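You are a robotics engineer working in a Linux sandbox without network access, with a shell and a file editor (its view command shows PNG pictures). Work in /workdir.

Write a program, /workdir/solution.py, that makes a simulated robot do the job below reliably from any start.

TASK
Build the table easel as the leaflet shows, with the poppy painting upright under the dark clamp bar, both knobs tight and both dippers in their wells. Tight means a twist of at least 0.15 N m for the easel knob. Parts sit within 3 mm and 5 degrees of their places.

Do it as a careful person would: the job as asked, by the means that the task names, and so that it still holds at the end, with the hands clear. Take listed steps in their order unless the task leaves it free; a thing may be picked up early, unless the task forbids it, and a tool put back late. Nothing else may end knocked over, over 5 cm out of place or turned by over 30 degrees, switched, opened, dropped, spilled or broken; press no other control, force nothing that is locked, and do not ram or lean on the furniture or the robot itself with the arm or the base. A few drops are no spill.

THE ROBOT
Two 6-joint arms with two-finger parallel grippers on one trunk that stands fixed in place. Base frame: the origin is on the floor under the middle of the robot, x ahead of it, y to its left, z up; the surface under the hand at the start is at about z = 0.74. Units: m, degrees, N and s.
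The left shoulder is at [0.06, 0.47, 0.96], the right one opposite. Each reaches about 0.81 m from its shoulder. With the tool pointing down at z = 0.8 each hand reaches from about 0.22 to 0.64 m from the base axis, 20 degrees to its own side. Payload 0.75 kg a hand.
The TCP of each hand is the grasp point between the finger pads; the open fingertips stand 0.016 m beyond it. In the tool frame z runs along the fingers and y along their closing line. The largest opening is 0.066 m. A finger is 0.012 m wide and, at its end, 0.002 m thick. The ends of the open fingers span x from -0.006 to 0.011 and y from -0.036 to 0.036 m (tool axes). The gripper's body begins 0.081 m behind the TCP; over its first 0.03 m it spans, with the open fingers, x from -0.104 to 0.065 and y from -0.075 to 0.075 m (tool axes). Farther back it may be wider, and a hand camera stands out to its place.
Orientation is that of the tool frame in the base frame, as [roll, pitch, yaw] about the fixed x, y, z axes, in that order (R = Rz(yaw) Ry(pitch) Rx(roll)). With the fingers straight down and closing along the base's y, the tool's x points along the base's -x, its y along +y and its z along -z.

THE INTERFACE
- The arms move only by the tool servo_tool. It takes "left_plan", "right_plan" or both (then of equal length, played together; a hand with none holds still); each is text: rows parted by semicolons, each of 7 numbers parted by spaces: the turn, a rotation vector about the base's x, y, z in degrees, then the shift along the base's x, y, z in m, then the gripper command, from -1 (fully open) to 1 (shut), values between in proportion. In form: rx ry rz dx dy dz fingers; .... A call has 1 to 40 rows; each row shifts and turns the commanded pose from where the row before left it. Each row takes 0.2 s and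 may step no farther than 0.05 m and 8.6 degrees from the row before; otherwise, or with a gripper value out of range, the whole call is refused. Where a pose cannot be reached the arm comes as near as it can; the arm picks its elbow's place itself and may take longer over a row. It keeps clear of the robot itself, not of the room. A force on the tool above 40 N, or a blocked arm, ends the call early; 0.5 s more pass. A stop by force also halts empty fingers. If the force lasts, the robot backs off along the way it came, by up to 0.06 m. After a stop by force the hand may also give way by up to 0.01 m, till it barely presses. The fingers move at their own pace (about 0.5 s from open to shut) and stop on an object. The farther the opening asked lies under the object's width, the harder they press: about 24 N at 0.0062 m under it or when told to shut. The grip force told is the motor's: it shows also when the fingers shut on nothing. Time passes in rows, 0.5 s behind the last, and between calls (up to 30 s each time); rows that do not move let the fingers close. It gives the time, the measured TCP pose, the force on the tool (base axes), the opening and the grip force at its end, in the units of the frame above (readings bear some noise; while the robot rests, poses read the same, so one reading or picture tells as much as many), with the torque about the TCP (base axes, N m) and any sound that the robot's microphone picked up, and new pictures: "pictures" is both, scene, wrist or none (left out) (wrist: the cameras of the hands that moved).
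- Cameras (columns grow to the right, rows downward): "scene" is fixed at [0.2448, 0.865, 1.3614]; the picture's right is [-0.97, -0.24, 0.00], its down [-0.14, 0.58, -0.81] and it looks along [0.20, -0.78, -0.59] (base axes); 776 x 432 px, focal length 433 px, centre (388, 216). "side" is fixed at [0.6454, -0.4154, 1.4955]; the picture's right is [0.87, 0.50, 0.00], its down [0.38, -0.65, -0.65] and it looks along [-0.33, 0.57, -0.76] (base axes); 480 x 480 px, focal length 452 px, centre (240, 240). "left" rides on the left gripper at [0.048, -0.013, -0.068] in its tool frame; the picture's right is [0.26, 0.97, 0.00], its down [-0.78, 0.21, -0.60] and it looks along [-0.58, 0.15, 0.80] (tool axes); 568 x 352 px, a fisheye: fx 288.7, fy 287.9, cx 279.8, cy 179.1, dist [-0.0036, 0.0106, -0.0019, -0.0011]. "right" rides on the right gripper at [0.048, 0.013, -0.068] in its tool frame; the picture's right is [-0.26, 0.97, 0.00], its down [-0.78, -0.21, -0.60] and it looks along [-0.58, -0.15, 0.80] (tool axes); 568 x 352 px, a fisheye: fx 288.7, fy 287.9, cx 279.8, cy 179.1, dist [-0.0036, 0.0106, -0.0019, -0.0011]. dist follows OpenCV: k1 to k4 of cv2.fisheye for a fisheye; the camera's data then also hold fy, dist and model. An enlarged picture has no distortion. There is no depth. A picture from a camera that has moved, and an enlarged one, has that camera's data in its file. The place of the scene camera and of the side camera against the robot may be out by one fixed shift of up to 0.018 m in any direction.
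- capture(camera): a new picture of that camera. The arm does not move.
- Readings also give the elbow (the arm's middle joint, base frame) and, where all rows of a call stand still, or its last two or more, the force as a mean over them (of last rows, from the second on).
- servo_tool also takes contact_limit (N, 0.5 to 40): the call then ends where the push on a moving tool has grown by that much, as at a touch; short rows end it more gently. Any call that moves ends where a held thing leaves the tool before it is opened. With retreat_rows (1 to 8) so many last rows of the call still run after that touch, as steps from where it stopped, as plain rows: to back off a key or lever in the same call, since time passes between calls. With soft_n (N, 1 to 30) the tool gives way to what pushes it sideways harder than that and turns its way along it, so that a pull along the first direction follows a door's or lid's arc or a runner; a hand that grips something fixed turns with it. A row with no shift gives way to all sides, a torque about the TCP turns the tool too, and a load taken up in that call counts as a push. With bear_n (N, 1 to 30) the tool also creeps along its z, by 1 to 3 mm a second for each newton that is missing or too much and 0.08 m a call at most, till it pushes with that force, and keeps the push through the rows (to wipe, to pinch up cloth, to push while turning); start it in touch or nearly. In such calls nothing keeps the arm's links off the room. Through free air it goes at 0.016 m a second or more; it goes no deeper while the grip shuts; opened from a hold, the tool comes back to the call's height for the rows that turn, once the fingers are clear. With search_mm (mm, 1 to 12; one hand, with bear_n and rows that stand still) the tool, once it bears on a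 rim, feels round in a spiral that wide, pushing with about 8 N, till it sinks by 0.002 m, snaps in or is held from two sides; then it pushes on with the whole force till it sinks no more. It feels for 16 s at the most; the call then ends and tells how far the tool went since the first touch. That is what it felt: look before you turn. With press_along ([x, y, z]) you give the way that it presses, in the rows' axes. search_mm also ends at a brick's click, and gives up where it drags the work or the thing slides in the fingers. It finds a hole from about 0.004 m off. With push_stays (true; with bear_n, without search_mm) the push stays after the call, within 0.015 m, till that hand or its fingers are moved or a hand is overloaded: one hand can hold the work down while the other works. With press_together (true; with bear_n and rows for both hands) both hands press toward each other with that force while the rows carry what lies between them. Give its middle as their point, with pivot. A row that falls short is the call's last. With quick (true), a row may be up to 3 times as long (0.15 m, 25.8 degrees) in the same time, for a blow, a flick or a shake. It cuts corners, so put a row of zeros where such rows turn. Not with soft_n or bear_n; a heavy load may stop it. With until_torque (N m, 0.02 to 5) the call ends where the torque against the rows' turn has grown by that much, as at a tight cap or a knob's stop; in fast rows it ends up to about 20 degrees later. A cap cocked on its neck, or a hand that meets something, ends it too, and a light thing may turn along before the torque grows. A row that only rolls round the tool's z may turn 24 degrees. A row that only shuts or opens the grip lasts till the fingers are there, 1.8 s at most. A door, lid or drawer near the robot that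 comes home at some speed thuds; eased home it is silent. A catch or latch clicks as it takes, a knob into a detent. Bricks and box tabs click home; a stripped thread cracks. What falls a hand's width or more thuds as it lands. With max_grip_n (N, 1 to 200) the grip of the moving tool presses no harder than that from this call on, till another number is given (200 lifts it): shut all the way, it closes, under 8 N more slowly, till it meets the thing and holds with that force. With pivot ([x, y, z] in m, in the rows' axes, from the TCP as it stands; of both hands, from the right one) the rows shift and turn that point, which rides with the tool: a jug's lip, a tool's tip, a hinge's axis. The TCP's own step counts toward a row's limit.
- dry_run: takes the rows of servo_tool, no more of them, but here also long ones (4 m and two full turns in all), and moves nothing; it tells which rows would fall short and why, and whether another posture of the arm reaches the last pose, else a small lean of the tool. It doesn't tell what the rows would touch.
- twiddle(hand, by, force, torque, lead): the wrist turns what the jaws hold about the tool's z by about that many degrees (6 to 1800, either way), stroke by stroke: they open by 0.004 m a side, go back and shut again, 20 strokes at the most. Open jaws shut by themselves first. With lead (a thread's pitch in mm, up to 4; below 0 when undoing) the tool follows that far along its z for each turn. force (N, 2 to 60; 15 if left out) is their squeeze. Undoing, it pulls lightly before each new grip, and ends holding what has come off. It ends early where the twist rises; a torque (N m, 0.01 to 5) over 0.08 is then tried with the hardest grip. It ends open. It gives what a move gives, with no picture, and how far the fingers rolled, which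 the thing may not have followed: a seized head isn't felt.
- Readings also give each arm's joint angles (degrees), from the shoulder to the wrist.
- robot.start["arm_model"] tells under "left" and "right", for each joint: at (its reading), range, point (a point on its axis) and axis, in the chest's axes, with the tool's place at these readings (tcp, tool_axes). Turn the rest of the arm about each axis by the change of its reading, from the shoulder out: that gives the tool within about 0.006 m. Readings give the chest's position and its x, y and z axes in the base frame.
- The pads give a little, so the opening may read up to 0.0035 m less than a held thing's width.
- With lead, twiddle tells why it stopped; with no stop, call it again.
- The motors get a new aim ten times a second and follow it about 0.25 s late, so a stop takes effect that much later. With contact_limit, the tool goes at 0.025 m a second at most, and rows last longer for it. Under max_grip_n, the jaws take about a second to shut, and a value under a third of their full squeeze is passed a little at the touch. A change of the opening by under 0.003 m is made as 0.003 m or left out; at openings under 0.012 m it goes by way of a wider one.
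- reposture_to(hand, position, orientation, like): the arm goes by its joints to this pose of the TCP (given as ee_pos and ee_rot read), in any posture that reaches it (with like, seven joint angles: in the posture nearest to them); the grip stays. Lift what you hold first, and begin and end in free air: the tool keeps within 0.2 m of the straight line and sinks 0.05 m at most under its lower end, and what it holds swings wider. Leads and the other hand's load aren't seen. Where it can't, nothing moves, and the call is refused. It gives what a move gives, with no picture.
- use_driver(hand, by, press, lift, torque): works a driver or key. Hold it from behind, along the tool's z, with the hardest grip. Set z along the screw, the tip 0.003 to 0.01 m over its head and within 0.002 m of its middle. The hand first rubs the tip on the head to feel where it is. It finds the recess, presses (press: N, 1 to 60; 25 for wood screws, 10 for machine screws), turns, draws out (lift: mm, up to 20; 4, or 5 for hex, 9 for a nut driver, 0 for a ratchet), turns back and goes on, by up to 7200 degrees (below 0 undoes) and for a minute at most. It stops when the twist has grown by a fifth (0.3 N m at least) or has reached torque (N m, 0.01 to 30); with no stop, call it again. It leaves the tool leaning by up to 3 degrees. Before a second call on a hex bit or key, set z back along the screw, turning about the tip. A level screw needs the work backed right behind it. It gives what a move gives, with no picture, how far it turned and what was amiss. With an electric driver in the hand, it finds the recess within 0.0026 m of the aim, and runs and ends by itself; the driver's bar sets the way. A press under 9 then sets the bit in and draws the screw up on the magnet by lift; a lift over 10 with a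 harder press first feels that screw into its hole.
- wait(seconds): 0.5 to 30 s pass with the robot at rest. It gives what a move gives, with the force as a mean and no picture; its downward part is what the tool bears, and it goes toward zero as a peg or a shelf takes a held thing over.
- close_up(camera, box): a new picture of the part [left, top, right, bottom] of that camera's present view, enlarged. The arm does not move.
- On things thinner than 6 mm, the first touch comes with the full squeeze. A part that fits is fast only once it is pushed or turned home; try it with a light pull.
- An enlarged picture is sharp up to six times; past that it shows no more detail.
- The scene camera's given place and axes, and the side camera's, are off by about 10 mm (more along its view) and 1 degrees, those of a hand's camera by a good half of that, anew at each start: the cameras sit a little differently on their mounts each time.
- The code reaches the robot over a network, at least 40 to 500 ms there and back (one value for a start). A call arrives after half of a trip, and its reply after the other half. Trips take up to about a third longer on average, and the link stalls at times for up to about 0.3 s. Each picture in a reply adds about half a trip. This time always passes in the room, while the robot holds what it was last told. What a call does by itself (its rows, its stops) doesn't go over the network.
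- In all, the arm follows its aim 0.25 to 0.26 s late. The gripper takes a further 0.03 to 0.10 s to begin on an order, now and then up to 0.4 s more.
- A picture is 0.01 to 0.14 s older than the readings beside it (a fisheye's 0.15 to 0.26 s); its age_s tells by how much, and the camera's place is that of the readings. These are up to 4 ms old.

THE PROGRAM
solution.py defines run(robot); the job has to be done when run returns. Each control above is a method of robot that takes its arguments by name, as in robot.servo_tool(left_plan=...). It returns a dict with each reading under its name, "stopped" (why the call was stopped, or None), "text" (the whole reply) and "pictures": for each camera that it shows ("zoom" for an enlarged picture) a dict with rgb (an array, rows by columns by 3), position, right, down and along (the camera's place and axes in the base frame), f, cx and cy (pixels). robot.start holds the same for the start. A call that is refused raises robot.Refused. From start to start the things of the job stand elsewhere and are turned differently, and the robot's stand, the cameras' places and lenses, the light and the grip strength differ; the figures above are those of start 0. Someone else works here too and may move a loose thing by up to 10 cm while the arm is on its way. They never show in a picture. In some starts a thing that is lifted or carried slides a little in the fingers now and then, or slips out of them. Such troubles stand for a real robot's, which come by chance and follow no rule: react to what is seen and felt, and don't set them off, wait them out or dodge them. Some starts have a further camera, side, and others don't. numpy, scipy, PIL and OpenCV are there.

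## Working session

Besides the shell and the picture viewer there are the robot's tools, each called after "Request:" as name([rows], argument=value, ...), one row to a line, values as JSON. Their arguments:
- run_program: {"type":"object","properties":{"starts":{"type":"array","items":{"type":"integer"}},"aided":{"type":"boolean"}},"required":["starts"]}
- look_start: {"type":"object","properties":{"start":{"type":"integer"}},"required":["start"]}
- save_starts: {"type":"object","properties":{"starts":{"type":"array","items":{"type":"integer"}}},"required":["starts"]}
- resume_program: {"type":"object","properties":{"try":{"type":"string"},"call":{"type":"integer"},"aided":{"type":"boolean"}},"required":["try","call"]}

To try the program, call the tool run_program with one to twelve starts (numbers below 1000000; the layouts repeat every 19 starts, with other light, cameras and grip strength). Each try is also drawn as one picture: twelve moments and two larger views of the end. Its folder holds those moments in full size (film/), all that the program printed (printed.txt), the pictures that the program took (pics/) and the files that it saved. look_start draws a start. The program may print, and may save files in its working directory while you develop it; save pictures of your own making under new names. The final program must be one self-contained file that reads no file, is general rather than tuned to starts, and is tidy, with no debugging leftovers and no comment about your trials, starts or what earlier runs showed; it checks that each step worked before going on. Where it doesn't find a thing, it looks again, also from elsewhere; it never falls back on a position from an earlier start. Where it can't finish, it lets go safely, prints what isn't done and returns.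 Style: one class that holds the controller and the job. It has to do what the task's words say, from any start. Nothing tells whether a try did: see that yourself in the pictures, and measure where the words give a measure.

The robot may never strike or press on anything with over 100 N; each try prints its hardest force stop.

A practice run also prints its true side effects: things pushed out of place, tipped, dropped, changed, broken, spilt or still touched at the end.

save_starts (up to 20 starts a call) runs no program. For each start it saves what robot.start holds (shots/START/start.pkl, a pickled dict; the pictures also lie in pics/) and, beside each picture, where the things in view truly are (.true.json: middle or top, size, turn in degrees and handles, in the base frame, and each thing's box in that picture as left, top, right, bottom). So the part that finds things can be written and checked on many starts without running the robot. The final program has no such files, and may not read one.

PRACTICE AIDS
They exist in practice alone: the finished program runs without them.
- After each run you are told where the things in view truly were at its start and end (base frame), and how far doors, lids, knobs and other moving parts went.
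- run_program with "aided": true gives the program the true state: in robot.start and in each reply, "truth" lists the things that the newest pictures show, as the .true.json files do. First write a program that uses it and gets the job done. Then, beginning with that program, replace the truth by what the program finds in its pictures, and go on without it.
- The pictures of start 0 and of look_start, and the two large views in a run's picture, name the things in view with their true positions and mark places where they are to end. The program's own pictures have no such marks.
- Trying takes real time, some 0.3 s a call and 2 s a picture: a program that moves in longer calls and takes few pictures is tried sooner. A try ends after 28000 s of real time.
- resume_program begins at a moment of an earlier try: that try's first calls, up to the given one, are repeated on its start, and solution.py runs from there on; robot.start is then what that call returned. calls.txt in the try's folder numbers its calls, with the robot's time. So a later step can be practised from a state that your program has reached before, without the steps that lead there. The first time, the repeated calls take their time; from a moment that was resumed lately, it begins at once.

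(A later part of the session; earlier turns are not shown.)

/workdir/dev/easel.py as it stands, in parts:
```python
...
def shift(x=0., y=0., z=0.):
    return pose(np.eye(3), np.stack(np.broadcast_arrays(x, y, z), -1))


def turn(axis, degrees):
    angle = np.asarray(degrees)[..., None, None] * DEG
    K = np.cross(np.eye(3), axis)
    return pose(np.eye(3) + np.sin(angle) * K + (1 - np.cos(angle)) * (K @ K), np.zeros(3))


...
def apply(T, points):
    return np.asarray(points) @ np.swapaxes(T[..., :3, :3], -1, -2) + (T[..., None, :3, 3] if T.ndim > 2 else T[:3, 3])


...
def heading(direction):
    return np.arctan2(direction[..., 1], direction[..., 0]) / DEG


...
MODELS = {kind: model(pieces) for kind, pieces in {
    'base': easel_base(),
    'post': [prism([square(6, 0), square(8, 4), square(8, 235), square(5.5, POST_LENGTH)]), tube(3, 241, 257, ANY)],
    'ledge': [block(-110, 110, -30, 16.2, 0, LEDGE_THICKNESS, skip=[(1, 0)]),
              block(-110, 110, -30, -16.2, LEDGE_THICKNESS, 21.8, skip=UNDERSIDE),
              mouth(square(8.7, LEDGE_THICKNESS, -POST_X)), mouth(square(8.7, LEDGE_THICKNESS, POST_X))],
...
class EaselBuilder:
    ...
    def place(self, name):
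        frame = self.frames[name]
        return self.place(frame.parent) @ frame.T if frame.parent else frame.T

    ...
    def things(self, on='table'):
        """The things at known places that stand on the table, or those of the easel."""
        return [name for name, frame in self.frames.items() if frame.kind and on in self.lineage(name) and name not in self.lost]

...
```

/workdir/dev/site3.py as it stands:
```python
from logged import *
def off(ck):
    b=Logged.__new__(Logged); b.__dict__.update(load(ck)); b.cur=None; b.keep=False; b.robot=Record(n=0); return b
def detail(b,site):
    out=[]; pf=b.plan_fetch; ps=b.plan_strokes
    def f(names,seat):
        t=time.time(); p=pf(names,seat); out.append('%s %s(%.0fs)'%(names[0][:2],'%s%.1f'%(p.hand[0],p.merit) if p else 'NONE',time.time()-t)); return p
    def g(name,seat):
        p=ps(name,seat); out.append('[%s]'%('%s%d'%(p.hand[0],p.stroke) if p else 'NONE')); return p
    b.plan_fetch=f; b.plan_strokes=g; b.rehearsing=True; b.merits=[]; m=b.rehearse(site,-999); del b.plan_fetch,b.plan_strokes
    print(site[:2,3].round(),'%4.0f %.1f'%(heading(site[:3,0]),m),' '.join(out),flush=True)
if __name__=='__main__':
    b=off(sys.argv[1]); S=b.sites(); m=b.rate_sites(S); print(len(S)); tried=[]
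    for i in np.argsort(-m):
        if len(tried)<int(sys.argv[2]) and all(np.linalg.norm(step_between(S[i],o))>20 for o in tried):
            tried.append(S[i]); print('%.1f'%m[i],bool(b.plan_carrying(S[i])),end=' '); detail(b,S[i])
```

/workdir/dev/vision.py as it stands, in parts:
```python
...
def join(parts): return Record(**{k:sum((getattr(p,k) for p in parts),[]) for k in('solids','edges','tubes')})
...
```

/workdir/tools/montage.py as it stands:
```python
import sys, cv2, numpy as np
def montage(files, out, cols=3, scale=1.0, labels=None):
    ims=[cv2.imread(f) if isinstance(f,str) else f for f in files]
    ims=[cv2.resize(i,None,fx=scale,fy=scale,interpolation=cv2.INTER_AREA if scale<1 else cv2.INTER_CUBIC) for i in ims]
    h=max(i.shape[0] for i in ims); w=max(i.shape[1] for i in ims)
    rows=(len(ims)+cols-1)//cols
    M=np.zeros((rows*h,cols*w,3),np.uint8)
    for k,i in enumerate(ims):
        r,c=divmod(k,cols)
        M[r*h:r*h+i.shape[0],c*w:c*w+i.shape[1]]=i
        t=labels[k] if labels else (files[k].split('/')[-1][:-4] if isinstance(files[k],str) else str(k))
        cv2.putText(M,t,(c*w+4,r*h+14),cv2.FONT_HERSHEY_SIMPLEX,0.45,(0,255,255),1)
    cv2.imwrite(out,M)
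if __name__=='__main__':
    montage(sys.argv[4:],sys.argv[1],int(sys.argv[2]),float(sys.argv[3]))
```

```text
truly, at the start (base frame, m): easel base middle [0.473, 0.043, 0.773], turned -89.0 degrees; easel post middle [0.415, 0.436, 0.773], turned -91.0 degrees; water dipper middle [0.291, -0.11, 0.769], turned 129.0 degrees; easel post middle [0.414, 0.386, 0.773], turned -91.0 degrees; water dipper middle [0.304, -0.203, 0.769], turned 99.0 degrees; easel ledge middle [0.369, -0.214, 0.776], turned -89.0 degrees; poppy painting middle [0.546, -0.212, 0.824], turned -89.0 degrees; easel clamp bar middle [0.447, -0.213, 0.771], turned -89.0 degrees; easel head rail middle [0.413, 0.326, 0.772], turned -1.0 degrees; easel knob middle [0.428, 0.174, 0.749], turned 68.0 degrees; easel knob middle [0.522, 0.256, 0.758], turned -91.0 degrees; easel parts board middle [0.411, -0.214, 0.759], turned -89.0 degrees; easel parts board middle [0.413, 0.346, 0.752], turned -91.0 degrees; easel leaflet middle [0.715, 0.002, 0.873], turned -96.0 degrees
truly, at the end (base frame, m): easel base middle [0.473, 0.043, 0.773], turned -89.0 degrees; easel post middle [0.415, 0.436, 0.773], turned -91.0 degrees; water dipper middle [0.291, -0.11, 0.769], turned 129.0 degrees; easel post middle [0.414, 0.386, 0.773], turned -91.0 degrees; water dipper middle [0.304, -0.203, 0.769], turned 99.0 degrees; easel ledge middle [0.369, -0.214, 0.776], turned -89.0 degrees; poppy painting middle [0.546, -0.212, 0.824], turned -89.0 degrees; easel clamp bar middle [0.447, -0.213, 0.771], turned -89.0 degrees; easel head rail middle [0.413, 0.326, 0.772], turned -1.0 degrees; easel knob middle [0.43, 0.173, 0.796], turned 68.0 degrees; easel knob middle [0.522, 0.256, 0.758], turned -91.0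 degrees; easel parts board middle [0.413, 0.346, 0.752], turned -91.0 degrees; easel leaflet middle [0.715, 0.002, 0.873], turned -96.0 degrees; easel parts board middle [0.411, -0.214, 0.759], turned -89.0 degrees
62 757 -159 | knob 2 428 180 749 -91 LOST set()
== s0 call 52 t=110 cpu=72
[52] STEP 1 clearing the dipper 1 away
== s1 call 52 t=110 cpu=72
[52] STEP 2 clearing the dipper 2 away
== s2 call 52 t=110 cpu=72
[52] STEP 3 clearing the knob 1 away
== s3 call 52 t=110 cpu=72
[52] STEP 4 clearing the knob 2 away
[52] pick knob 2 left skew 0 merit 1.97 [ 2.  3. 20.] [-0.  0. -1.]
[67]   closed [ 0.1 -0.5  0.3 -1.2 -0.6 -0.9] [ 0.1 -2.   0.  -1.1 -0.  -0.3] 26.7 marks 39
[70]   load kept [ 0.1 -2.   0.  -1.1 -0.  -0.3] blur 1.0 26.7
Traceback (most recent call last):
  File "/workdir/dev/logged.py", line 78, in go
    s.say('STEP',i,what); ok=s.persist(step,*args,attempts=s.attempts); s.checkpoint('s%d'%i)
                             ~~~~~~~~~^^^^^^^^^^^^^^^^^^^^^^^^^^^^^^^^
  File "/workdir/dev/easel.py", line 2078, in persist
    step(*arguments)
    ~~~~^^^^^^^^^^^^
  File "/workdir/dev/easel.py", line 1967, in tidy
    self.pick_up(plan)
    ~~~~~~~~~~~~^^^^^^
  File "/workdir/dev/logged.py", line 33, in pick_up
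    return super().pick_up(plan)
           ~~~~~~~~~~~~~~~^^^^^^
  File "/workdir/dev/easel.py", line 1671, in pick_up
    self.lift(plan.hand)
    ~~~~~~~~~^^^^^^^^^^^
  File "/workdir/dev/easel.py", line 1681, in lift
    self.check_load(hand)
    ~~~~~~~~~~~~~~~^^^^^^
  File "/workdir/dev/logged.py", line 39, in check_load
    s.how=''; super().check_load(hand,*a); n=s.arms[hand].load; s.say('  load',s.how or 'kept',untwist(s.relative(n,hand)@s.grip).round(1),'blur %.1f'%s.blur(n,hand),'%.1f'%s.arms[hand].opening); return r
                                                                                                                                                                                                           ^
NameError: name 'r' is not defined

start 28: the program ran to its end; ended at 272 s after 108 calls; force stops 0; side effects: easel base is still touched; picture: runs/028_start28/film.png
truly, at the start (base frame, m): easel base middle [0.504, 0.117, 0.773], turned -91.0 degrees; easel post middle [0.506, 0.458, 0.773], turned -88.0 degrees; water dipper middle [0.398, -0.099, 0.769], turned -97.0 degrees; easel post middle [0.508, 0.409, 0.773], turned -88.0 degrees; water dipper middle [0.412, -0.038, 0.769], turned -20.0 degrees; easel ledge middle [0.465, -0.152, 0.776], turned -97.0 degrees; poppy painting middle [0.641, -0.173, 0.824], turned -97.0 degrees; easel clamp bar middle [0.591, -0.124, 0.76], turned -84.0 degrees; easel head rail middle [0.51, 0.349, 0.772], turned 2.0 degrees; easel knob middle [0.515, 0.27, 0.758], turned -119.0 degrees; easel knob middle [0.623, 0.285, 0.758], turned -88.0 degrees; easel parts board middle [0.507, -0.157, 0.759], turned -97.0 degrees; easel parts board middle [0.509, 0.369, 0.752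], turned -88.0 degrees
truly, at the end (base frame, m): easel base middle [0.428, 0.126, 0.81], turned -93.0 degrees; easel post middle [0.506, 0.458, 0.773], turned -88.0 degrees; water dipper middle [0.398, -0.099, 0.769], turned -97.0 degrees; easel post middle [0.508, 0.409, 0.773], turned -88.0 degrees; water dipper middle [0.412, -0.038, 0.769], turned -20.0 degrees; easel ledge middle [0.465, -0.152, 0.776], turned -97.0 degrees; poppy painting middle [0.641, -0.173, 0.824], turned -97.0 degrees; easel clamp bar middle [0.591, -0.124, 0.76], turned -84.0 degrees; easel head rail middle [0.51, 0.349, 0.772], turned 2.0 degrees; easel knob middle [0.515, 0.27, 0.758], turned -119.0 degrees; easel knob middle [0.623, 0.285, 0.758], turned -88.0 degrees; easel parts board middle [0.509, 0.369, 0.752], turned -88.0 degrees; easel parts board middle [0.507, -0.157, 0.759], turned -97.0 degrees; easel leaflet middle [0.835, 0.068, 0.873], turned -86.0 degrees
, -10.1, -11.2] cpu 141
[53] pick base left skew 0 merit 2.74 [-75. -27.  22.] [ 0. -0. -1.]
Setback: the base is not where it was seen
[78] search ['base']
[78]    found base 0.78  [423. 130. 774.] up [0. 0. 1.] yaw -93 6
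[92] searched; lost set()
[92] pick base left skew 0 merit 2.59 [-75. -27.  22.] [ 0. -0. -1.]
[105]   closed [-0.1 -0.  -0.3 -0.3 -0.3 -0.5] [-0.2  0.1 -0.3 -0.3  0.  -0.5] 31.6 marks 61
[108]   load kept [-0.2  0.1 -0.3 -0.3  0.  -0.5] blur 1.5 31.6
Traceback (most recent call last):
  File "/workdir/dev/logged.py", line 78, in go
    s.say('STEP',i,what); ok=s.persist(step,*args,attempts=s.attempts); s.checkpoint('s%d'%i)
                             ~~~~~~~~~^^^^^^^^^^^^^^^^^^^^^^^^^^^^^^^^
  File "/workdir/dev/easel.py", line 2078, in persist
    step(*arguments)
    ~~~~^^^^^^^^^^^^
  File "/workdir/dev/easel.py", line 2041, in place_base
    self.pick_up(self.plan_carrying(self.site))
    ~~~~~~~~~~~~^^^^^^^^^^^^^^^^^^^^^^^^^^^^^^^
  File "/workdir/dev/logged.py", line 33, in pick_up
    return super().pick_up(plan)
           ~~~~~~~~~~~~~~~^^^^^^
  File "/workdir/dev/easel.py", line 1671, in pick_up
    self.lift(plan.hand)
    ~~~~~~~~~^^^^^^^^^^^
  File "/workdir/dev/easel.py", line 1681, in lift
    self.check_load(hand)
    ~~~~~~~~~~~~~~~^^^^^^
  File "/workdir/dev/logged.py", line 39, in check_load
    s.how=''; super().check_load(hand,*a); n=s.arms[hand].load; s.say('  load',s.how or 'kept',untwist(s.relative(n,hand)@s.grip).round(1),'blur %.1f'%s.blur(n,hand),'%.1f'%s.arms[hand].opening); return r
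                                                                                                                                                                                                           ^
NameError: name 'r' is not defined

start 29: the program ran to its end; ended at 181 s after 72 calls; force stops 0; side effects: easel base is still touched; picture: runs/028_start29/film.png
truly, at the start (base frame, m): easel base middle [0.502, -0.088, 0.773], turned -93.0 degrees; easel post middle [0.46, 0.306, 0.773], turned -89.0 degrees; water dipper middle [0.327, -0.276, 0.769], turned 1.0 degrees; easel post middle [0.461, 0.256, 0.773], turned -89.0 degrees; water dipper middle [0.346, -0.385, 0.769], turned -86.0 degrees; easel ledge middle [0.416, -0.334, 0.776], turned -86.0 degrees; poppy painting middle [0.592, -0.321, 0.824], turned -86.0 degrees; easel clamp bar middle [0.493, -0.328, 0.771], turned -86.0 degrees; easel head rail middle [0.462, 0.196, 0.772], turned 1.0 degrees; easel knob middle [0.493, 0.108, 0.758], turned 118.0 degrees; easel knob middle [0.573, 0.13, 0.758], turned -89.0 degrees; easel parts board middle [0.457, -0.331, 0.759], turned -86.0 degrees; easel parts board middle [0.462, 0.216, 0.752], turned -89.0 degrees; red painting shirt middle [0.612, -0.587, 0.762], its own corners (two of the hem, then the upper outer ends) [[0.592, -0.629, 0.741], [0.626, -0.594, 0.762], [0.545, -0.671, 0.743], [0.686, -0.619, 0.741]], the middle of its top edge [0.534, -0.487, 0.744], 24% lying open; easel leaflet middle [0.753, -0.138, 0.873], turned -92.0 degrees
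truly, at the end (base frame, m): easel base middle [0.501, -0.088, 0.807], turned -93.0 degrees; easel post middle [0.46, 0.306, 0.773], turned -89.0 degrees; water dipper middle [0.327, -0.276, 0.769], turned 1.0 degrees; easel post middle [0.461, 0.256, 0.773], turned -89.0 degrees; water dipper middle [0.346, -0.385, 0.769], turned -86.0 degrees; easel ledge middle [0.416, -0.334, 0.776], turned -86.0 degrees; poppy painting middle [0.592, -0.321, 0.824], turned -86.0 degrees; easel clamp bar middle [0.493, -0.328, 0.771], turned -86.0 degrees; easel head rail middle [0.462, 0.196, 0.772], turned 1.0 degrees; easel knob middle [0.493, 0.108, 0.758], turned 118.0 degrees; easel knob middle [0.573, 0.13, 0.758], turned -89.0 degrees; easel parts board middle [0.457, -0.331, 0.759], turned -86.0 degrees; easel parts board middle [0.462, 0.216, 0.752], turned -89.0 degrees; easel leaflet middle [0.753, -0.138, 0.873], turned -92.0 degrees
call 54 t=122 cpu=72
[54] STEP 4 clearing the knob 2 away
== s4 call 54 t=122 cpu=72
[54] STEP 5 standing the base
[54] site [385. -47.] 75 [-59.4, -24.8, -25.9, -26.1, -25.5, -43.3, -25.3, -43.4, -26.1, -27.2, -7.1, -27.5, -7.1, -27.1, -6.8] cpu 68
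[54] pick base right skew 0 merit 2.23 [ -3. -75.  22.] [ 0. -0. -1.]
[69]   closed [ 0.  -0.1  0.1  0.4  0.9  0.8] [ 0.1 -0.1  0.   0.6 -0.1  0.9] 60.8 marks 95
[72]   load kept [ 0.1 -0.1  0.   0.6 -0.1  0.9] blur 1.5 60.8
Traceback (most recent call last):
  File "/workdir/dev/logged.py", line 78, in go
    s.say('STEP',i,what); ok=s.persist(step,*args,attempts=s.attempts); s.checkpoint('s%d'%i)
                             ~~~~~~~~~^^^^^^^^^^^^^^^^^^^^^^^^^^^^^^^^
  File "/workdir/dev/easel.py", line 2078, in persist
    step(*arguments)
    ~~~~^^^^^^^^^^^^
  File "/workdir/dev/easel.py", line 2041, in place_base
    self.pick_up(self.plan_carrying(self.site))
    ~~~~~~~~~~~~^^^^^^^^^^^^^^^^^^^^^^^^^^^^^^^
  File "/workdir/dev/logged.py", line 33, in pick_up
    return super().pick_up(plan)
           ~~~~~~~~~~~~~~~^^^^^^
  File "/workdir/dev/easel.py", line 1671, in pick_up
    self.lift(plan.hand)
    ~~~~~~~~~^^^^^^^^^^^
  File "/workdir/dev/easel.py", line 1681, in lift
    self.check_load(hand)
    ~~~~~~~~~~~~~~~^^^^^^
  File "/workdir/dev/logged.py", line 39, in check_load
    s.how=''; super().check_load(hand,*a); n=s.arms[hand].load; s.say('  load',s.how or 'kept',untwist(s.relative(n,hand)@s.grip).round(1),'blur %.1f'%s.blur(n,hand),'%.1f'%s.arms[hand].opening); return r
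                                                                                                                                                                                                           ^
NameError: name 'r' is not defined

start 31: the program ran to its end; ended at 176 s after 72 calls; force stops 0; side effects: easel base is still touched; picture: runs/028_start31/film.png
truly, at the start (base frame, m): easel base middle [0.409, -0.049, 0.773], turned -93.0 degrees; easel post middle [0.409, 0.295, 0.773], turned -89.0 degrees; water dipper middle [0.29, -0.26, 0.769], turned -90.0 degrees; easel post middle [0.409, 0.245, 0.773], turned -89.0 degrees; water dipper middle [0.281, -0.389, 0.769], turned -167.0 degrees; easel ledge middle [0.363, -0.305, 0.776], turned -90.0 degrees; poppy painting middle [0.54, -0.305, 0.824], turned -90.0 degrees; easel clamp bar middle [0.459, -0.297, 0.771], turned -63.0 degrees; easel head rail middle [0.41, 0.185, 0.772], turned 1.0 degrees; easel knob middle [0.395, 0.103, 0.758], turned 30.0 degrees; easel knob middle [0.521, 0.118, 0.758], turned -89.0 degrees; easel parts board middle [0.409, 0.205, 0.752], turned -89.0 degrees; easel parts board middle [0.405, -0.305, 0.759], turned -90.0 degrees; easel leaflet middle [0.721, -0.104, 0.873], turned -82.0 degrees; red painting shirt middle [0.562, -0.587, 0.762], its own corners (two of the hem, then the upper outer ends) [[0.542, -0.629, 0.741], [0.576, -0.594, 0.762], [0.495, -0.671, 0.743], [0.636, -0.619, 0.741]], the middle of its top edge [0.484, -0.487, 0.744], 24% lying open
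truly, at the end (base frame, m): easel base middle [0.406, -0.051, 0.807], turned -94.0 degrees; easel post middle [0.409, 0.295, 0.773], turned -89.0 degrees; water dipper middle [0.29, -0.26, 0.769], turned -90.0 degrees; easel post middle [0.409, 0.245, 0.773], turned -89.0 degrees; water dipper middle [0.281, -0.389, 0.769], turned -167.0 degrees; easel ledge middle [0.363, -0.305, 0.776], turned -90.0 degrees; poppy painting middle [0.54, -0.305, 0.824], turned -90.0 degrees; easel clamp bar middle [0.459, -0.297, 0.771], turned -63.0 degrees; easel head rail middle [0.41, 0.185, 0.772], turned 1.0 degrees; easel knob middle [0.395, 0.103, 0.758], turned 30.0 degrees; easel knob middle [0.521, 0.118, 0.758], turned -89.0 degrees; easel parts board middle [0.409, 0.205, 0.752], turned -89.0 degrees; easel parts board middle [0.405, -0.305, 0.759], turned -90.0 degrees; easel leaflet middle [0.721, -0.104, 0.873], turned -82.0 degrees
ll 55 t=120 cpu=77
[55] STEP 4 clearing the knob 2 away
== s4 call 55 t=120 cpu=77
[55] STEP 5 standing the base
[55] site [434. -54.] 75 [-30.3, -9.0, -8.1, -20.2, -7.3, -20.2, -9.3, -20.8, -20.2, -20.2, -20.2, -20.2, -8.2, -8.4, -8.6] cpu 99
[55] pick base right skew 0 merit 2.14 [-75. -28.  21.] [ 0.    0.17 -0.98]
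[69]   closed [ 0.1  0.  -0.1 -1.  -0.6  0.2] [ 0.   0.1 -0.2 -1.   0.   0.7] 31.7 marks 51
[72]   load kept [ 0.   0.1 -0.2 -1.   0.   0.7] blur 1.6 31.7
Traceback (most recent call last):
  File "/workdir/dev/logged.py", line 78, in go
    s.say('STEP',i,what); ok=s.persist(step,*args,attempts=s.attempts); s.checkpoint('s%d'%i)
                             ~~~~~~~~~^^^^^^^^^^^^^^^^^^^^^^^^^^^^^^^^
  File "/workdir/dev/easel.py", line 2078, in persist
    step(*arguments)
    ~~~~^^^^^^^^^^^^
  File "/workdir/dev/easel.py", line 2041, in place_base
    self.pick_up(self.plan_carrying(self.site))
    ~~~~~~~~~~~~^^^^^^^^^^^^^^^^^^^^^^^^^^^^^^^
  File "/workdir/dev/logged.py", line 33, in pick_up
    return super().pick_up(plan)
           ~~~~~~~~~~~~~~~^^^^^^
  File "/workdir/dev/easel.py", line 1671, in pick_up
    self.lift(plan.hand)
    ~~~~~~~~~^^^^^^^^^^^
  File "/workdir/dev/easel.py", line 1681, in lift
    self.check_load(hand)
    ~~~~~~~~~~~~~~~^^^^^^
  File "/workdir/dev/logged.py", line 39, in check_load
    s.how=''; super().check_load(hand,*a); n=s.arms[hand].load; s.say('  load',s.how or 'kept',untwist(s.relative(n,hand)@s.grip).round(1),'blur %.1f'%s.blur(n,hand),'%.1f'%s.arms[hand].opening); return r
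                                                                                                                                                                                                           ^
NameError: name 'r' is not defined

start 32: the program ran to its end; ended at 241 s after 88 calls; force stops 0; side effects: easel base is still touched; picture: runs/028_start32/film.png
truly, at the start (base frame, m): easel base middle [0.524, 0.02, 0.773], turned -93.0 degrees; easel post middle [0.511, 0.364, 0.773], turned -90.0 degrees; water dipper middle [0.389, -0.18, 0.769], turned -103.0 degrees; easel post middle [0.511, 0.314, 0.773], turned -90.0 degrees; water dipper middle [0.391, -0.332, 0.769], turned -86.0 degrees; easel ledge middle [0.461, -0.282, 0.776], turned -86.0 degrees; poppy painting middle [0.637, -0.269, 0.824], turned -86.0 degrees; easel clamp bar middle [0.539, -0.276, 0.771], turned -86.0 degrees; easel head rail middle [0.511, 0.254, 0.772], turned 0.0 degrees; easel knob middle [0.496, 0.196, 0.758], turned -41.0 degrees; easel knob middle [0.621, 0.187, 0.758], turned -90.0 degrees; easel parts board middle [0.503, -0.279, 0.759], turned -86.0 degrees; easel parts board middle [0.511, 0.274, 0.752], turned -90.0 degrees
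truly, at the end (base frame, m): easel base middle [0.523, 0.022, 0.803], turned -93.0 degrees; easel post middle [0.511, 0.364, 0.773], turned -90.0 degrees; water dipper middle [0.389, -0.18, 0.769], turned -103.0 degrees; easel post middle [0.511, 0.314, 0.773], turned -90.0 degrees; water dipper middle [0.391, -0.332, 0.769], turned -86.0 degrees; easel ledge middle [0.461, -0.282, 0.776], turned -86.0 degrees; poppy painting middle [0.637, -0.269, 0.824], turned -86.0 degrees; easel clamp bar middle [0.539, -0.276, 0.771], turned -86.0 degrees; easel head rail middle [0.511, 0.254, 0.772], turned 0.0 degrees; easel knob middle [0.496, 0.196, 0.758], turned -41.0 degrees; easel knob middle [0.621, 0.187, 0.758], turned -90.0 degrees; easel parts board middle [0.511, 0.274, 0.752], turned -90.0 degrees; easel leaflet middle [0.834, 0.035, 0.873], turned -102.0 degrees; easel parts board middle [0.503, -0.279, 0.759], turned -86.0 degrees
ll 70 t=188 cpu=70
[70] STEP 4 clearing the knob 2 away
== s4 call 70 t=188 cpu=70
[70] STEP 5 standing the base
[70] site [432.  17.] 15 [-63.0, -10.0, -20.2, -20.2, -20.3, -10.3, -27.8, -28.5, -28.0, -28.1, -28.4, -28.6, -29.4, -26.8, -27.2] cpu 64
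[70] pick base left skew 0 merit 1.81 [-75. -21.  22.] [-0.  0. -1.]
[85]   closed [ 0.  -0.   0.1 -0.1 -0.7 -1.1] [ 0.  -0.6  0.1  0.1  0.1 -0.3] 31.6 marks 67
[88]   load kept [ 0.  -0.6  0.1  0.1  0.1 -0.3] blur 1.8 31.6
Traceback (most recent call last):
  File "/workdir/dev/logged.py", line 78, in go
    s.say('STEP',i,what); ok=s.persist(step,*args,attempts=s.attempts); s.checkpoint('s%d'%i)
                             ~~~~~~~~~^^^^^^^^^^^^^^^^^^^^^^^^^^^^^^^^
  File "/workdir/dev/easel.py", line 2078, in persist
    step(*arguments)
    ~~~~^^^^^^^^^^^^
  File "/workdir/dev/easel.py", line 2041, in place_base
    self.pick_up(self.plan_carrying(self.site))
    ~~~~~~~~~~~~^^^^^^^^^^^^^^^^^^^^^^^^^^^^^^^
  File "/workdir/dev/logged.py", line 33, in pick_up
    return super().pick_up(plan)
           ~~~~~~~~~~~~~~~^^^^^^
  File "/workdir/dev/easel.py", line 1671, in pick_up
    self.lift(plan.hand)
    ~~~~~~~~~^^^^^^^^^^^
  File "/workdir/dev/easel.py", line 1681, in lift
    self.check_load(hand)
    ~~~~~~~~~~~~~~~^^^^^^
  File "/workdir/dev/logged.py", line 39, in check_load
    s.how=''; super().check_load(hand,*a); n=s.arms[hand].load; s.say('  load',s.how or 'kept',untwist(s.relative(n,hand)@s.grip).round(1),'blur %.1f'%s.blur(n,hand),'%.1f'%s.arms[hand].opening); return r
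                                                                                                                                                                                                           ^
NameError: name 'r' is not defined

start 33: the program ran to its end; ended at 151 s after 66 calls; force stops 0; side effects: easel base is still touched; picture: runs/028_start33/film.png
truly, at the start (base frame, m): easel base middle [0.563, 0.055, 0.773], turned -94.0 degrees; easel post middle [0.544, 0.403, 0.773], turned -85.0 degrees; water dipper middle [0.452, -0.141, 0.769], turned -96.0 degrees; easel post middle [0.548, 0.353, 0.773], turned -85.0 degrees; water dipper middle [0.443, -0.231, 0.769], turned -96.0 degrees; easel ledge middle [0.52, -0.193, 0.776], turned -96.0 degrees; poppy painting middle [0.696, -0.211, 0.824], turned -96.0 degrees; easel clamp bar middle [0.578, -0.194, 0.771], turned 86.0 degrees; easel head rail middle [0.553, 0.293, 0.772], turned 5.0 degrees; easel knob middle [0.554, 0.23, 0.758], turned 115.0 degrees; easel knob middle [0.668, 0.235, 0.758], turned -85.0 degrees; easel parts board middle [0.562, -0.197, 0.759], turned -96.0 degrees
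truly, at the end (base frame, m): easel base middle [0.561, 0.056, 0.802], turned -94.0 degrees; easel post middle [0.544, 0.403, 0.773], turned -85.0 degrees; water dipper middle [0.452, -0.141, 0.769], turned -96.0 degrees; easel post middle [0.548, 0.353, 0.773], turned -85.0 degrees; water dipper middle [0.443, -0.231, 0.769], turned -96.0 degrees; easel ledge middle [0.52, -0.193, 0.776], turned -96.0 degrees; poppy painting middle [0.696, -0.211, 0.824], turned -96.0 degrees; easel clamp bar middle [0.578, -0.194, 0.771], turned 86.0 degrees; easel head rail middle [0.553, 0.293, 0.772], turned 5.0 degrees; easel knob middle [0.554, 0.23, 0.758], turned 115.0 degrees; easel knob middle [0.668, 0.235, 0.758], turned -85.0 degrees; easel parts board middle [0.551, 0.313, 0.752], turned -85.0 degrees; easel parts board middle [0.562, -0.197, 0.759], turned -96.0 degrees; easel leaflet middle [0.881, 0.088, 0.873], turned -97.0 degrees
3 call 52 t=99 cpu=63
[52] STEP 4 clearing the knob 2 away
== s4 call 52 t=99 cpu=63
[52] STEP 5 standing the base
[52] site [442.  59.] 0 [-62.4, -11.2, -11.5, -29.8, -32.3, -32.9, -29.5, -33.0, -24.9, -31.3, -48.5, -25.6, -25.3, -21.7] cpu 71
[52] pick base left skew 0 merit 2.10 [-75. -28.  21.] [ 0.    0.17 -0.98]
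[63]   closed [-0.   0.1  0.  -0.2 -0.5 -1.2] [ 0.1  0.1  0.  -0.8  0.1 -1.5] 31.6 marks 54
[66]   load kept [ 0.1  0.1  0.  -0.8  0.1 -1.5] blur 1.6 31.6
Traceback (most recent call last):
  File "/workdir/dev/logged.py", line 78, in go
    s.say('STEP',i,what); ok=s.persist(step,*args,attempts=s.attempts); s.checkpoint('s%d'%i)
                             ~~~~~~~~~^^^^^^^^^^^^^^^^^^^^^^^^^^^^^^^^
  File "/workdir/dev/easel.py", line 2078, in persist
    step(*arguments)
    ~~~~^^^^^^^^^^^^
  File "/workdir/dev/easel.py", line 2041, in place_base
    self.pick_up(self.plan_carrying(self.site))
    ~~~~~~~~~~~~^^^^^^^^^^^^^^^^^^^^^^^^^^^^^^^
  File "/workdir/dev/logged.py", line 33, in pick_up
    return super().pick_up(plan)
           ~~~~~~~~~~~~~~~^^^^^^
  File "/workdir/dev/easel.py", line 1671, in pick_up
    self.lift(plan.hand)
    ~~~~~~~~~^^^^^^^^^^^
  File "/workdir/dev/easel.py", line 1681, in lift
    self.check_load(hand)
    ~~~~~~~~~~~~~~~^^^^^^
  File "/workdir/dev/logged.py", line 39, in check_load
    s.how=''; super().check_load(hand,*a); n=s.arms[hand].load; s.say('  load',s.how or 'kept',untwist(s.relative(n,hand)@s.grip).round(1),'blur %.1f'%s.blur(n,hand),'%.1f'%s.arms[hand].opening); return r
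                                                                                                                                                                                                           ^
NameError: name 'r' is not defined

start 35: the program ran to its end; ended at 182 s after 77 calls; force stops 0; side effects: easel base is still touched; picture: runs/028_start35/film.png
truly, at the start (base frame, m): easel base middle [0.593, -0.058, 0.773], turned -91.0 degrees; easel post middle [0.556, 0.304, 0.773], turned -90.0 degrees; water dipper middle [0.439, -0.225, 0.769], turned -46.0 degrees; easel post middle [0.557, 0.254, 0.773], turned -90.0 degrees; water dipper middle [0.451, -0.361, 0.769], turned -85.0 degrees; easel ledge middle [0.52, -0.31, 0.776], turned -85.0 degrees; poppy painting middle [0.697, -0.294, 0.824], turned -85.0 degrees; easel clamp bar middle [0.598, -0.303, 0.771], turned -85.0 degrees; easel head rail middle [0.557, 0.194, 0.772], turned 0.0 degrees; easel knob middle [0.524, 0.149, 0.758], turned 75.0 degrees; easel knob middle [0.667, 0.127, 0.758], turned -90.0 degrees; easel parts board middle [0.562, -0.306, 0.759], turned -85.0 degrees; easel parts board middle [0.557, 0.214, 0.752], turned -90.0 degrees
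truly, at the end (base frame, m): easel base middle [0.589, -0.059, 0.802], turned -91.0 degrees; easel post middle [0.556, 0.304, 0.773], turned -90.0 degrees; water dipper middle [0.439, -0.225, 0.769], turned -46.0 degrees; easel post middle [0.557, 0.254, 0.773], turned -90.0 degrees; water dipper middle [0.451, -0.361, 0.769], turned -85.0 degrees; easel ledge middle [0.52, -0.31, 0.776], turned -85.0 degrees; poppy painting middle [0.697, -0.294, 0.824], turned -85.0 degrees; easel clamp bar middle [0.598, -0.303, 0.771], turned -85.0 degrees; easel head rail middle [0.557, 0.194, 0.772], turned 0.0 degrees; easel knob middle [0.524, 0.149, 0.758], turned 75.0 degrees; easel knob middle [0.667, 0.127, 0.758], turned -90.0 degrees; easel parts board middle [0.562, -0.306, 0.759], turned -85.0 degrees; easel leaflet middle [0.884, -0.031, 0.873], turned -97.0 degrees; easel parts board middle [0.557, 0.214, 0.752], turned -90.0 degrees
[55] site [459. -50.] 0 [-65.0, -33.2, -53.0, -53.9, -52.6, -54.3, -39.1, -34.2, -42.1, -56.3, -40.9, -59.1, -35.7, -35.3, -40.0, -47.9, -34.8, -35.7, -34.9, -34.2, -41.6, -35.2, -33.8, -36.6, -37.3, -55.8, -44.8, -44.0, -44.0, -44.2] cpu 217
[55] pick base right skew 0 merit 1.81 [ 75. -30.  20.] [ 0.    0.34 -0.94]
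[74]   closed [ 0.1  0.4 -0.   2.  -0.1 -1.6] [ 0.1  0.3  0.   1.9 -0.1 -1.6] 31.6 marks 67
[77]   load MOVED [ 0.3  1.3  0.2  1.7 -0.1 -1.5] blur 1.8 31.6
Traceback (most recent call last):
  File "/workdir/dev/logged.py", line 78, in go
    s.say('STEP',i,what); ok=s.persist(step,*args,attempts=s.attempts); s.checkpoint('s%d'%i)
                             ~~~~~~~~~^^^^^^^^^^^^^^^^^^^^^^^^^^^^^^^^
  File "/workdir/dev/easel.py", line 2078, in persist
    step(*arguments)
    ~~~~^^^^^^^^^^^^
  File "/workdir/dev/easel.py", line 2041, in place_base
    self.pick_up(self.plan_carrying(self.site))
    ~~~~~~~~~~~~^^^^^^^^^^^^^^^^^^^^^^^^^^^^^^^
  File "/workdir/dev/logged.py", line 33, in pick_up
    return super().pick_up(plan)
           ~~~~~~~~~~~~~~~^^^^^^
  File "/workdir/dev/easel.py", line 1671, in pick_up
    self.lift(plan.hand)
    ~~~~~~~~~^^^^^^^^^^^
  File "/workdir/dev/easel.py", line 1681, in lift
    self.check_load(hand)
    ~~~~~~~~~~~~~~~^^^^^^
  File "/workdir/dev/logged.py", line 39, in check_load
    s.how=''; super().check_load(hand,*a); n=s.arms[hand].load; s.say('  load',s.how or 'kept',untwist(s.relative(n,hand)@s.grip).round(1),'blur %.1f'%s.blur(n,hand),'%.1f'%s.arms[hand].opening); return r
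                                                                                                                                                                                                           ^
NameError: name 'r' is not defined

start 36: the program ran to its end; ended at 161 s after 71 calls; force stops 0; side effects: easel base is still touched; picture: runs/028_start36/film.png
truly, at the start (base frame, m): easel base middle [0.492, 0.001, 0.773], turned 74.0 degrees; easel post middle [0.505, 0.345, 0.773], turned -90.0 degrees; water dipper middle [0.408, -0.171, 0.769], turned -8.0 degrees; easel post middle [0.505, 0.295, 0.773], turned -90.0 degrees; water dipper middle [0.415, -0.291, 0.769], turned 20.0 degrees; easel ledge middle [0.477, -0.276, 0.776], turned -88.0 degrees; poppy painting middle [0.653, -0.27, 0.824], turned -88.0 degrees; easel clamp bar middle [0.561, -0.269, 0.771], turned -71.0 degrees; easel head rail middle [0.505, 0.235, 0.772], turned 0.0 degrees; easel knob middle [0.501, 0.193, 0.758], turned 163.0 degrees; easel knob middle [0.615, 0.167, 0.758], turned -90.0 degrees; easel parts board middle [0.518, -0.275, 0.759], turned -88.0 degrees; easel parts board middle [0.505, 0.255, 0.752], turned -90.0 degrees
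truly, at the end (base frame, m): easel base middle [0.49, 0.0, 0.809], turned 74.0 degrees; easel post middle [0.505, 0.345, 0.773], turned -90.0 degrees; water dipper middle [0.408, -0.171, 0.769], turned -8.0 degrees; easel post middle [0.505, 0.295, 0.773], turned -90.0 degrees; water dipper middle [0.415, -0.291, 0.769], turned 20.0 degrees; easel ledge middle [0.477, -0.276, 0.776], turned -88.0 degrees; poppy painting middle [0.653, -0.27, 0.824], turned -88.0 degrees; easel clamp bar middle [0.561, -0.269, 0.771], turned -71.0 degrees; easel head rail middle [0.505, 0.235, 0.772], turned 0.0 degrees; easel knob middle [0.501, 0.193, 0.758], turned 163.0 degrees; easel knob middle [0.615, 0.167, 0.758], turned -90.0 degrees; easel parts board middle [0.518, -0.275, 0.759], turned -88.0 degrees; easel leaflet middle [0.826, -0.032, 0.873], turned -83.0 degrees; easel parts board middle [0.505, 0.255, 0.752], turned -90.0 degrees
 t=107 cpu=61
[54] STEP 4 clearing the knob 2 away
== s4 call 54 t=107 cpu=61
[54] STEP 5 standing the base
[54] site [435. -12.] 15 [-33.9, -9.6, -20.2, -23.9, -20.3, -28.2, -10.1, -9.8, -10.0, -29.3, -28.2, -28.8, -29.9, -11.4, -29.2] cpu 82
[54] pick base right skew 0 merit 2.32 [-75. -20.  21.] [-0.   -0.17 -0.98]
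[68]   closed [ 0.  -0.1 -0.1  0.9 -0.4 -0.3] [-0.1 -0.2 -0.1  0.9 -0.  -0. ] 31.6 marks 70
[71]   load kept [-0.1 -0.2 -0.1  0.9 -0.  -0. ] blur 1.6 31.6
Traceback (most recent call last):
  File "/workdir/dev/logged.py", line 78, in go
    s.say('STEP',i,what); ok=s.persist(step,*args,attempts=s.attempts); s.checkpoint('s%d'%i)
                             ~~~~~~~~~^^^^^^^^^^^^^^^^^^^^^^^^^^^^^^^^
  File "/workdir/dev/easel.py", line 2078, in persist
    step(*arguments)
    ~~~~^^^^^^^^^^^^
  File "/workdir/dev/easel.py", line 2041, in place_base
    self.pick_up(self.plan_carrying(self.site))
    ~~~~~~~~~~~~^^^^^^^^^^^^^^^^^^^^^^^^^^^^^^^
  File "/workdir/dev/logged.py", line 33, in pick_up
    return super().pick_up(plan)
           ~~~~~~~~~~~~~~~^^^^^^
  File "/workdir/dev/easel.py", line 1671, in pick_up
    self.lift(plan.hand)
    ~~~~~~~~~^^^^^^^^^^^
  File "/workdir/dev/easel.py", line 1681, in lift
    self.check_load(hand)
    ~~~~~~~~~~~~~~~^^^^^^
  File "/workdir/dev/logged.py", line 39, in check_load
    s.how=''; super().check_load(hand,*a); n=s.arms[hand].load; s.say('  load',s.how or 'kept',untwist(s.relative(n,hand)@s.grip).round(1),'blur %.1f'%s.blur(n,hand),'%.1f'%s.arms[hand].opening); return r
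                                                                                                                                                                                                           ^
NameError: name 'r' is not defined

start 37: the program ran to its end; ended at 178 s after 70 calls; force stops 0; side effects: easel base is still touched; picture: runs/028_start37/film.png
truly, at the start (base frame, m): easel base middle [0.421, 0.155, 0.773], turned -100.0 degrees; easel post middle [0.389, 0.534, 0.773], turned -82.0 degrees; water dipper middle [0.285, -0.01, 0.769], turned -177.0 degrees; easel post middle [0.396, 0.484, 0.773], turned -82.0 degrees; water dipper middle [0.286, -0.09, 0.769], turned -48.0 degrees; easel ledge middle [0.361, -0.102, 0.776], turned -94.0 degrees; poppy painting middle [0.538, -0.115, 0.824], turned -94.0 degrees; easel clamp bar middle [0.439, -0.108, 0.771], turned -94.0 degrees; easel head rail middle [0.404, 0.425, 0.772], turned 8.0 degrees; easel knob middle [0.479, 0.355, 0.758], turned -86.0 degrees; easel knob middle [0.523, 0.373, 0.758], turned -82.0 degrees; easel parts board middle [0.403, -0.105, 0.759], turned -94.0 degrees; easel parts board middle [0.401, 0.445, 0.752], turned -82.0 degrees; easel leaflet middle [0.73, 0.154, 0.873], turned -84.0 degrees; red painting shirt middle [0.562, -0.387, 0.762], its own corners (two of the hem, then the upper outer ends) [[0.542, -0.429, 0.741], [0.576, -0.394, 0.762], [0.496, -0.471, 0.743], [0.637, -0.419, 0.741]], the middle of its top edge [0.484, -0.287, 0.744], 24% lying open
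truly, at the end (base frame, m): easel base middle [0.418, 0.159, 0.807], turned -99.0 degrees; easel post middle [0.389, 0.534, 0.773], turned -82.0 degrees; water dipper middle [0.285, -0.01, 0.769], turned -177.0 degrees; easel post middle [0.396, 0.484, 0.773], turned -82.0 degrees; water dipper middle [0.286, -0.09, 0.769], turned -48.0 degrees; easel ledge middle [0.361, -0.102, 0.776], turned -94.0 degrees; poppy painting middle [0.538, -0.115, 0.824], turned -94.0 degrees; easel clamp bar middle [0.439, -0.108, 0.771], turned -94.0 degrees; easel head rail middle [0.404, 0.425, 0.772], turned 8.0 degrees; easel knob middle [0.479, 0.355, 0.758], turned -86.0 degrees; easel knob middle [0.523, 0.373, 0.758], turned -82.0 degrees; easel parts board middle [0.401, 0.445, 0.752], turned -82.0 degrees; easel leaflet middle [0.73, 0.154, 0.873], turned -84.0 degrees; easel parts board middle [0.403, -0.105, 0.759], turned -94.0 degrees
= s3 call 56 t=127 cpu=73
[56] STEP 4 clearing the knob 2 away
== s4 call 56 t=127 cpu=73
[56] STEP 5 standing the base
[56] site [304. 202.] -90 [-10.5, -20.2, -26.4, -9.2, -20.2, -20.2, -6.8, -7.0, -6.9, -7.4, -7.6, -20.3, -7.6, -7.1, -7.1] cpu 59
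[56] pick base left skew 0 merit 2.69 [-75. -21.  22.] [-0.  0. -1.]
[67]   closed [-0.3  0.1  0.2  0.1  0.3  0.2] [-0.  -0.1  0.4 -0.1 -0.1 -0.2] 31.7 marks 61
[70]   load MOVED [ 0.2 -0.9  0.3  0.  -0.  -0.2] blur 3.2 31.7
Traceback (most recent call last):
  File "/workdir/dev/logged.py", line 78, in go
    s.say('STEP',i,what); ok=s.persist(step,*args,attempts=s.attempts); s.checkpoint('s%d'%i)
                             ~~~~~~~~~^^^^^^^^^^^^^^^^^^^^^^^^^^^^^^^^
  File "/workdir/dev/easel.py", line 2078, in persist
    step(*arguments)
    ~~~~^^^^^^^^^^^^
  File "/workdir/dev/easel.py", line 2041, in place_base
    self.pick_up(self.plan_carrying(self.site))
    ~~~~~~~~~~~~^^^^^^^^^^^^^^^^^^^^^^^^^^^^^^^
  File "/workdir/dev/logged.py", line 33, in pick_up
    return super().pick_up(plan)
           ~~~~~~~~~~~~~~~^^^^^^
  File "/workdir/dev/easel.py", line 1671, in pick_up
    self.lift(plan.hand)
    ~~~~~~~~~^^^^^^^^^^^
  File "/workdir/dev/easel.py", line 1681, in lift
    self.check_load(hand)
    ~~~~~~~~~~~~~~~^^^^^^
  File "/workdir/dev/logged.py", line 39, in check_load
    s.how=''; super().check_load(hand,*a); n=s.arms[hand].load; s.say('  load',s.how or 'kept',untwist(s.relative(n,hand)@s.grip).round(1),'blur %.1f'%s.blur(n,hand),'%.1f'%s.arms[hand].opening); return r
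                                                                                                                                                                                                           ^
NameError: name 'r' is not defined
```

```bash
cd /workdir; sed -i "s/'%.1f'%s.arms\[hand\].opening); return r$/'%.1f'%s.arms[hand].opening)/" dev/logged.py; python3 -m pyflakes dev/logged.py dev/easel.py 2>&1 | grep -v 'may be undefined' | head; cd dev; cat > s5.py <<'E'
from site3 import *
b=off(sys.argv[1]); x,y,a=map(float,sys.argv[2:5])
print(' | '.join('%s %.0f %.0f %.0f %.0f'%(n,*apply(b.place(n),MODELS[b.frames[n].kind].middle),heading(b.place(n)[:3,2 if 'post' in n else 0])) for n in b.things()))
detail(b,shift(x,y,b.place('table')[2,3])@turn(Z,a))
E
python3 s5.py ../runs/028_start25/ck_s4.pk 388 28 0 & python3 s5.py ../runs/028_start35/ck_s4.pk 459 -50 0; wait; cd ..;  python3 tools/montage.py view/a.png 2 1.0 runs/028_start25/pics/000_scene.png runs/028_start35/pics/000_scene.png; ls runs/028_start*/pics/000_side.png | wc -l
```

```text
python3.13: No module named pyflakes
base 594 -62 774 -91 | left board 559 210 754 -90 | right board 562 -310 759 -85 | painting 697 -299 823 -85 | ledge 520 -314 775 -85 | clamp bar 599 -307 770 -85 | post 1 549 300 774 0 | post 2 549 250 774 0 | head rail 559 191 772 -180 | dipper 1 439 -228 768 -164 | dipper 2 451 -365 767 -58 | knob 1 669 123 759 -151 | knob 2 526 145 759 75
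[459. -50.]    0 -33.1 po l2.5(0s) po l2.8(0s) le r1.0(3s) pa r-0.0(1s) cl r0.5(0s) he l2.9(0s) kn NONE(0s) [l75] kn l1.9(0s) [l135] di r3.0(0s) di r2.9(0s)
base 528 21 773 -100 | left board 507 270 753 -88 | right board 493 -244 760 -96 | painting 628 -258 823 -96 | ledge 451 -239 776 -96 | clamp bar 552 -274 768 87 | post 1 494 359 773 2 | post 2 496 310 773 2 | head rail 508 250 772 2 | dipper 1 391 -145 769 95 | dipper 2 374 -276 768 21 | knob 1 620 185 758 -90 | knob 2 536 192 758 -6
[388.  28.]    0 -27.2 po l2.9(0s) po l2.8(0s) le NONE(0s) pa r1.5(1s) cl r1.0(2s) he l2.9(0s) kn l1.9(0s) [l105] kn l2.0(0s) [l210] di r2.9(0s) di r3.0(0s)
12
```

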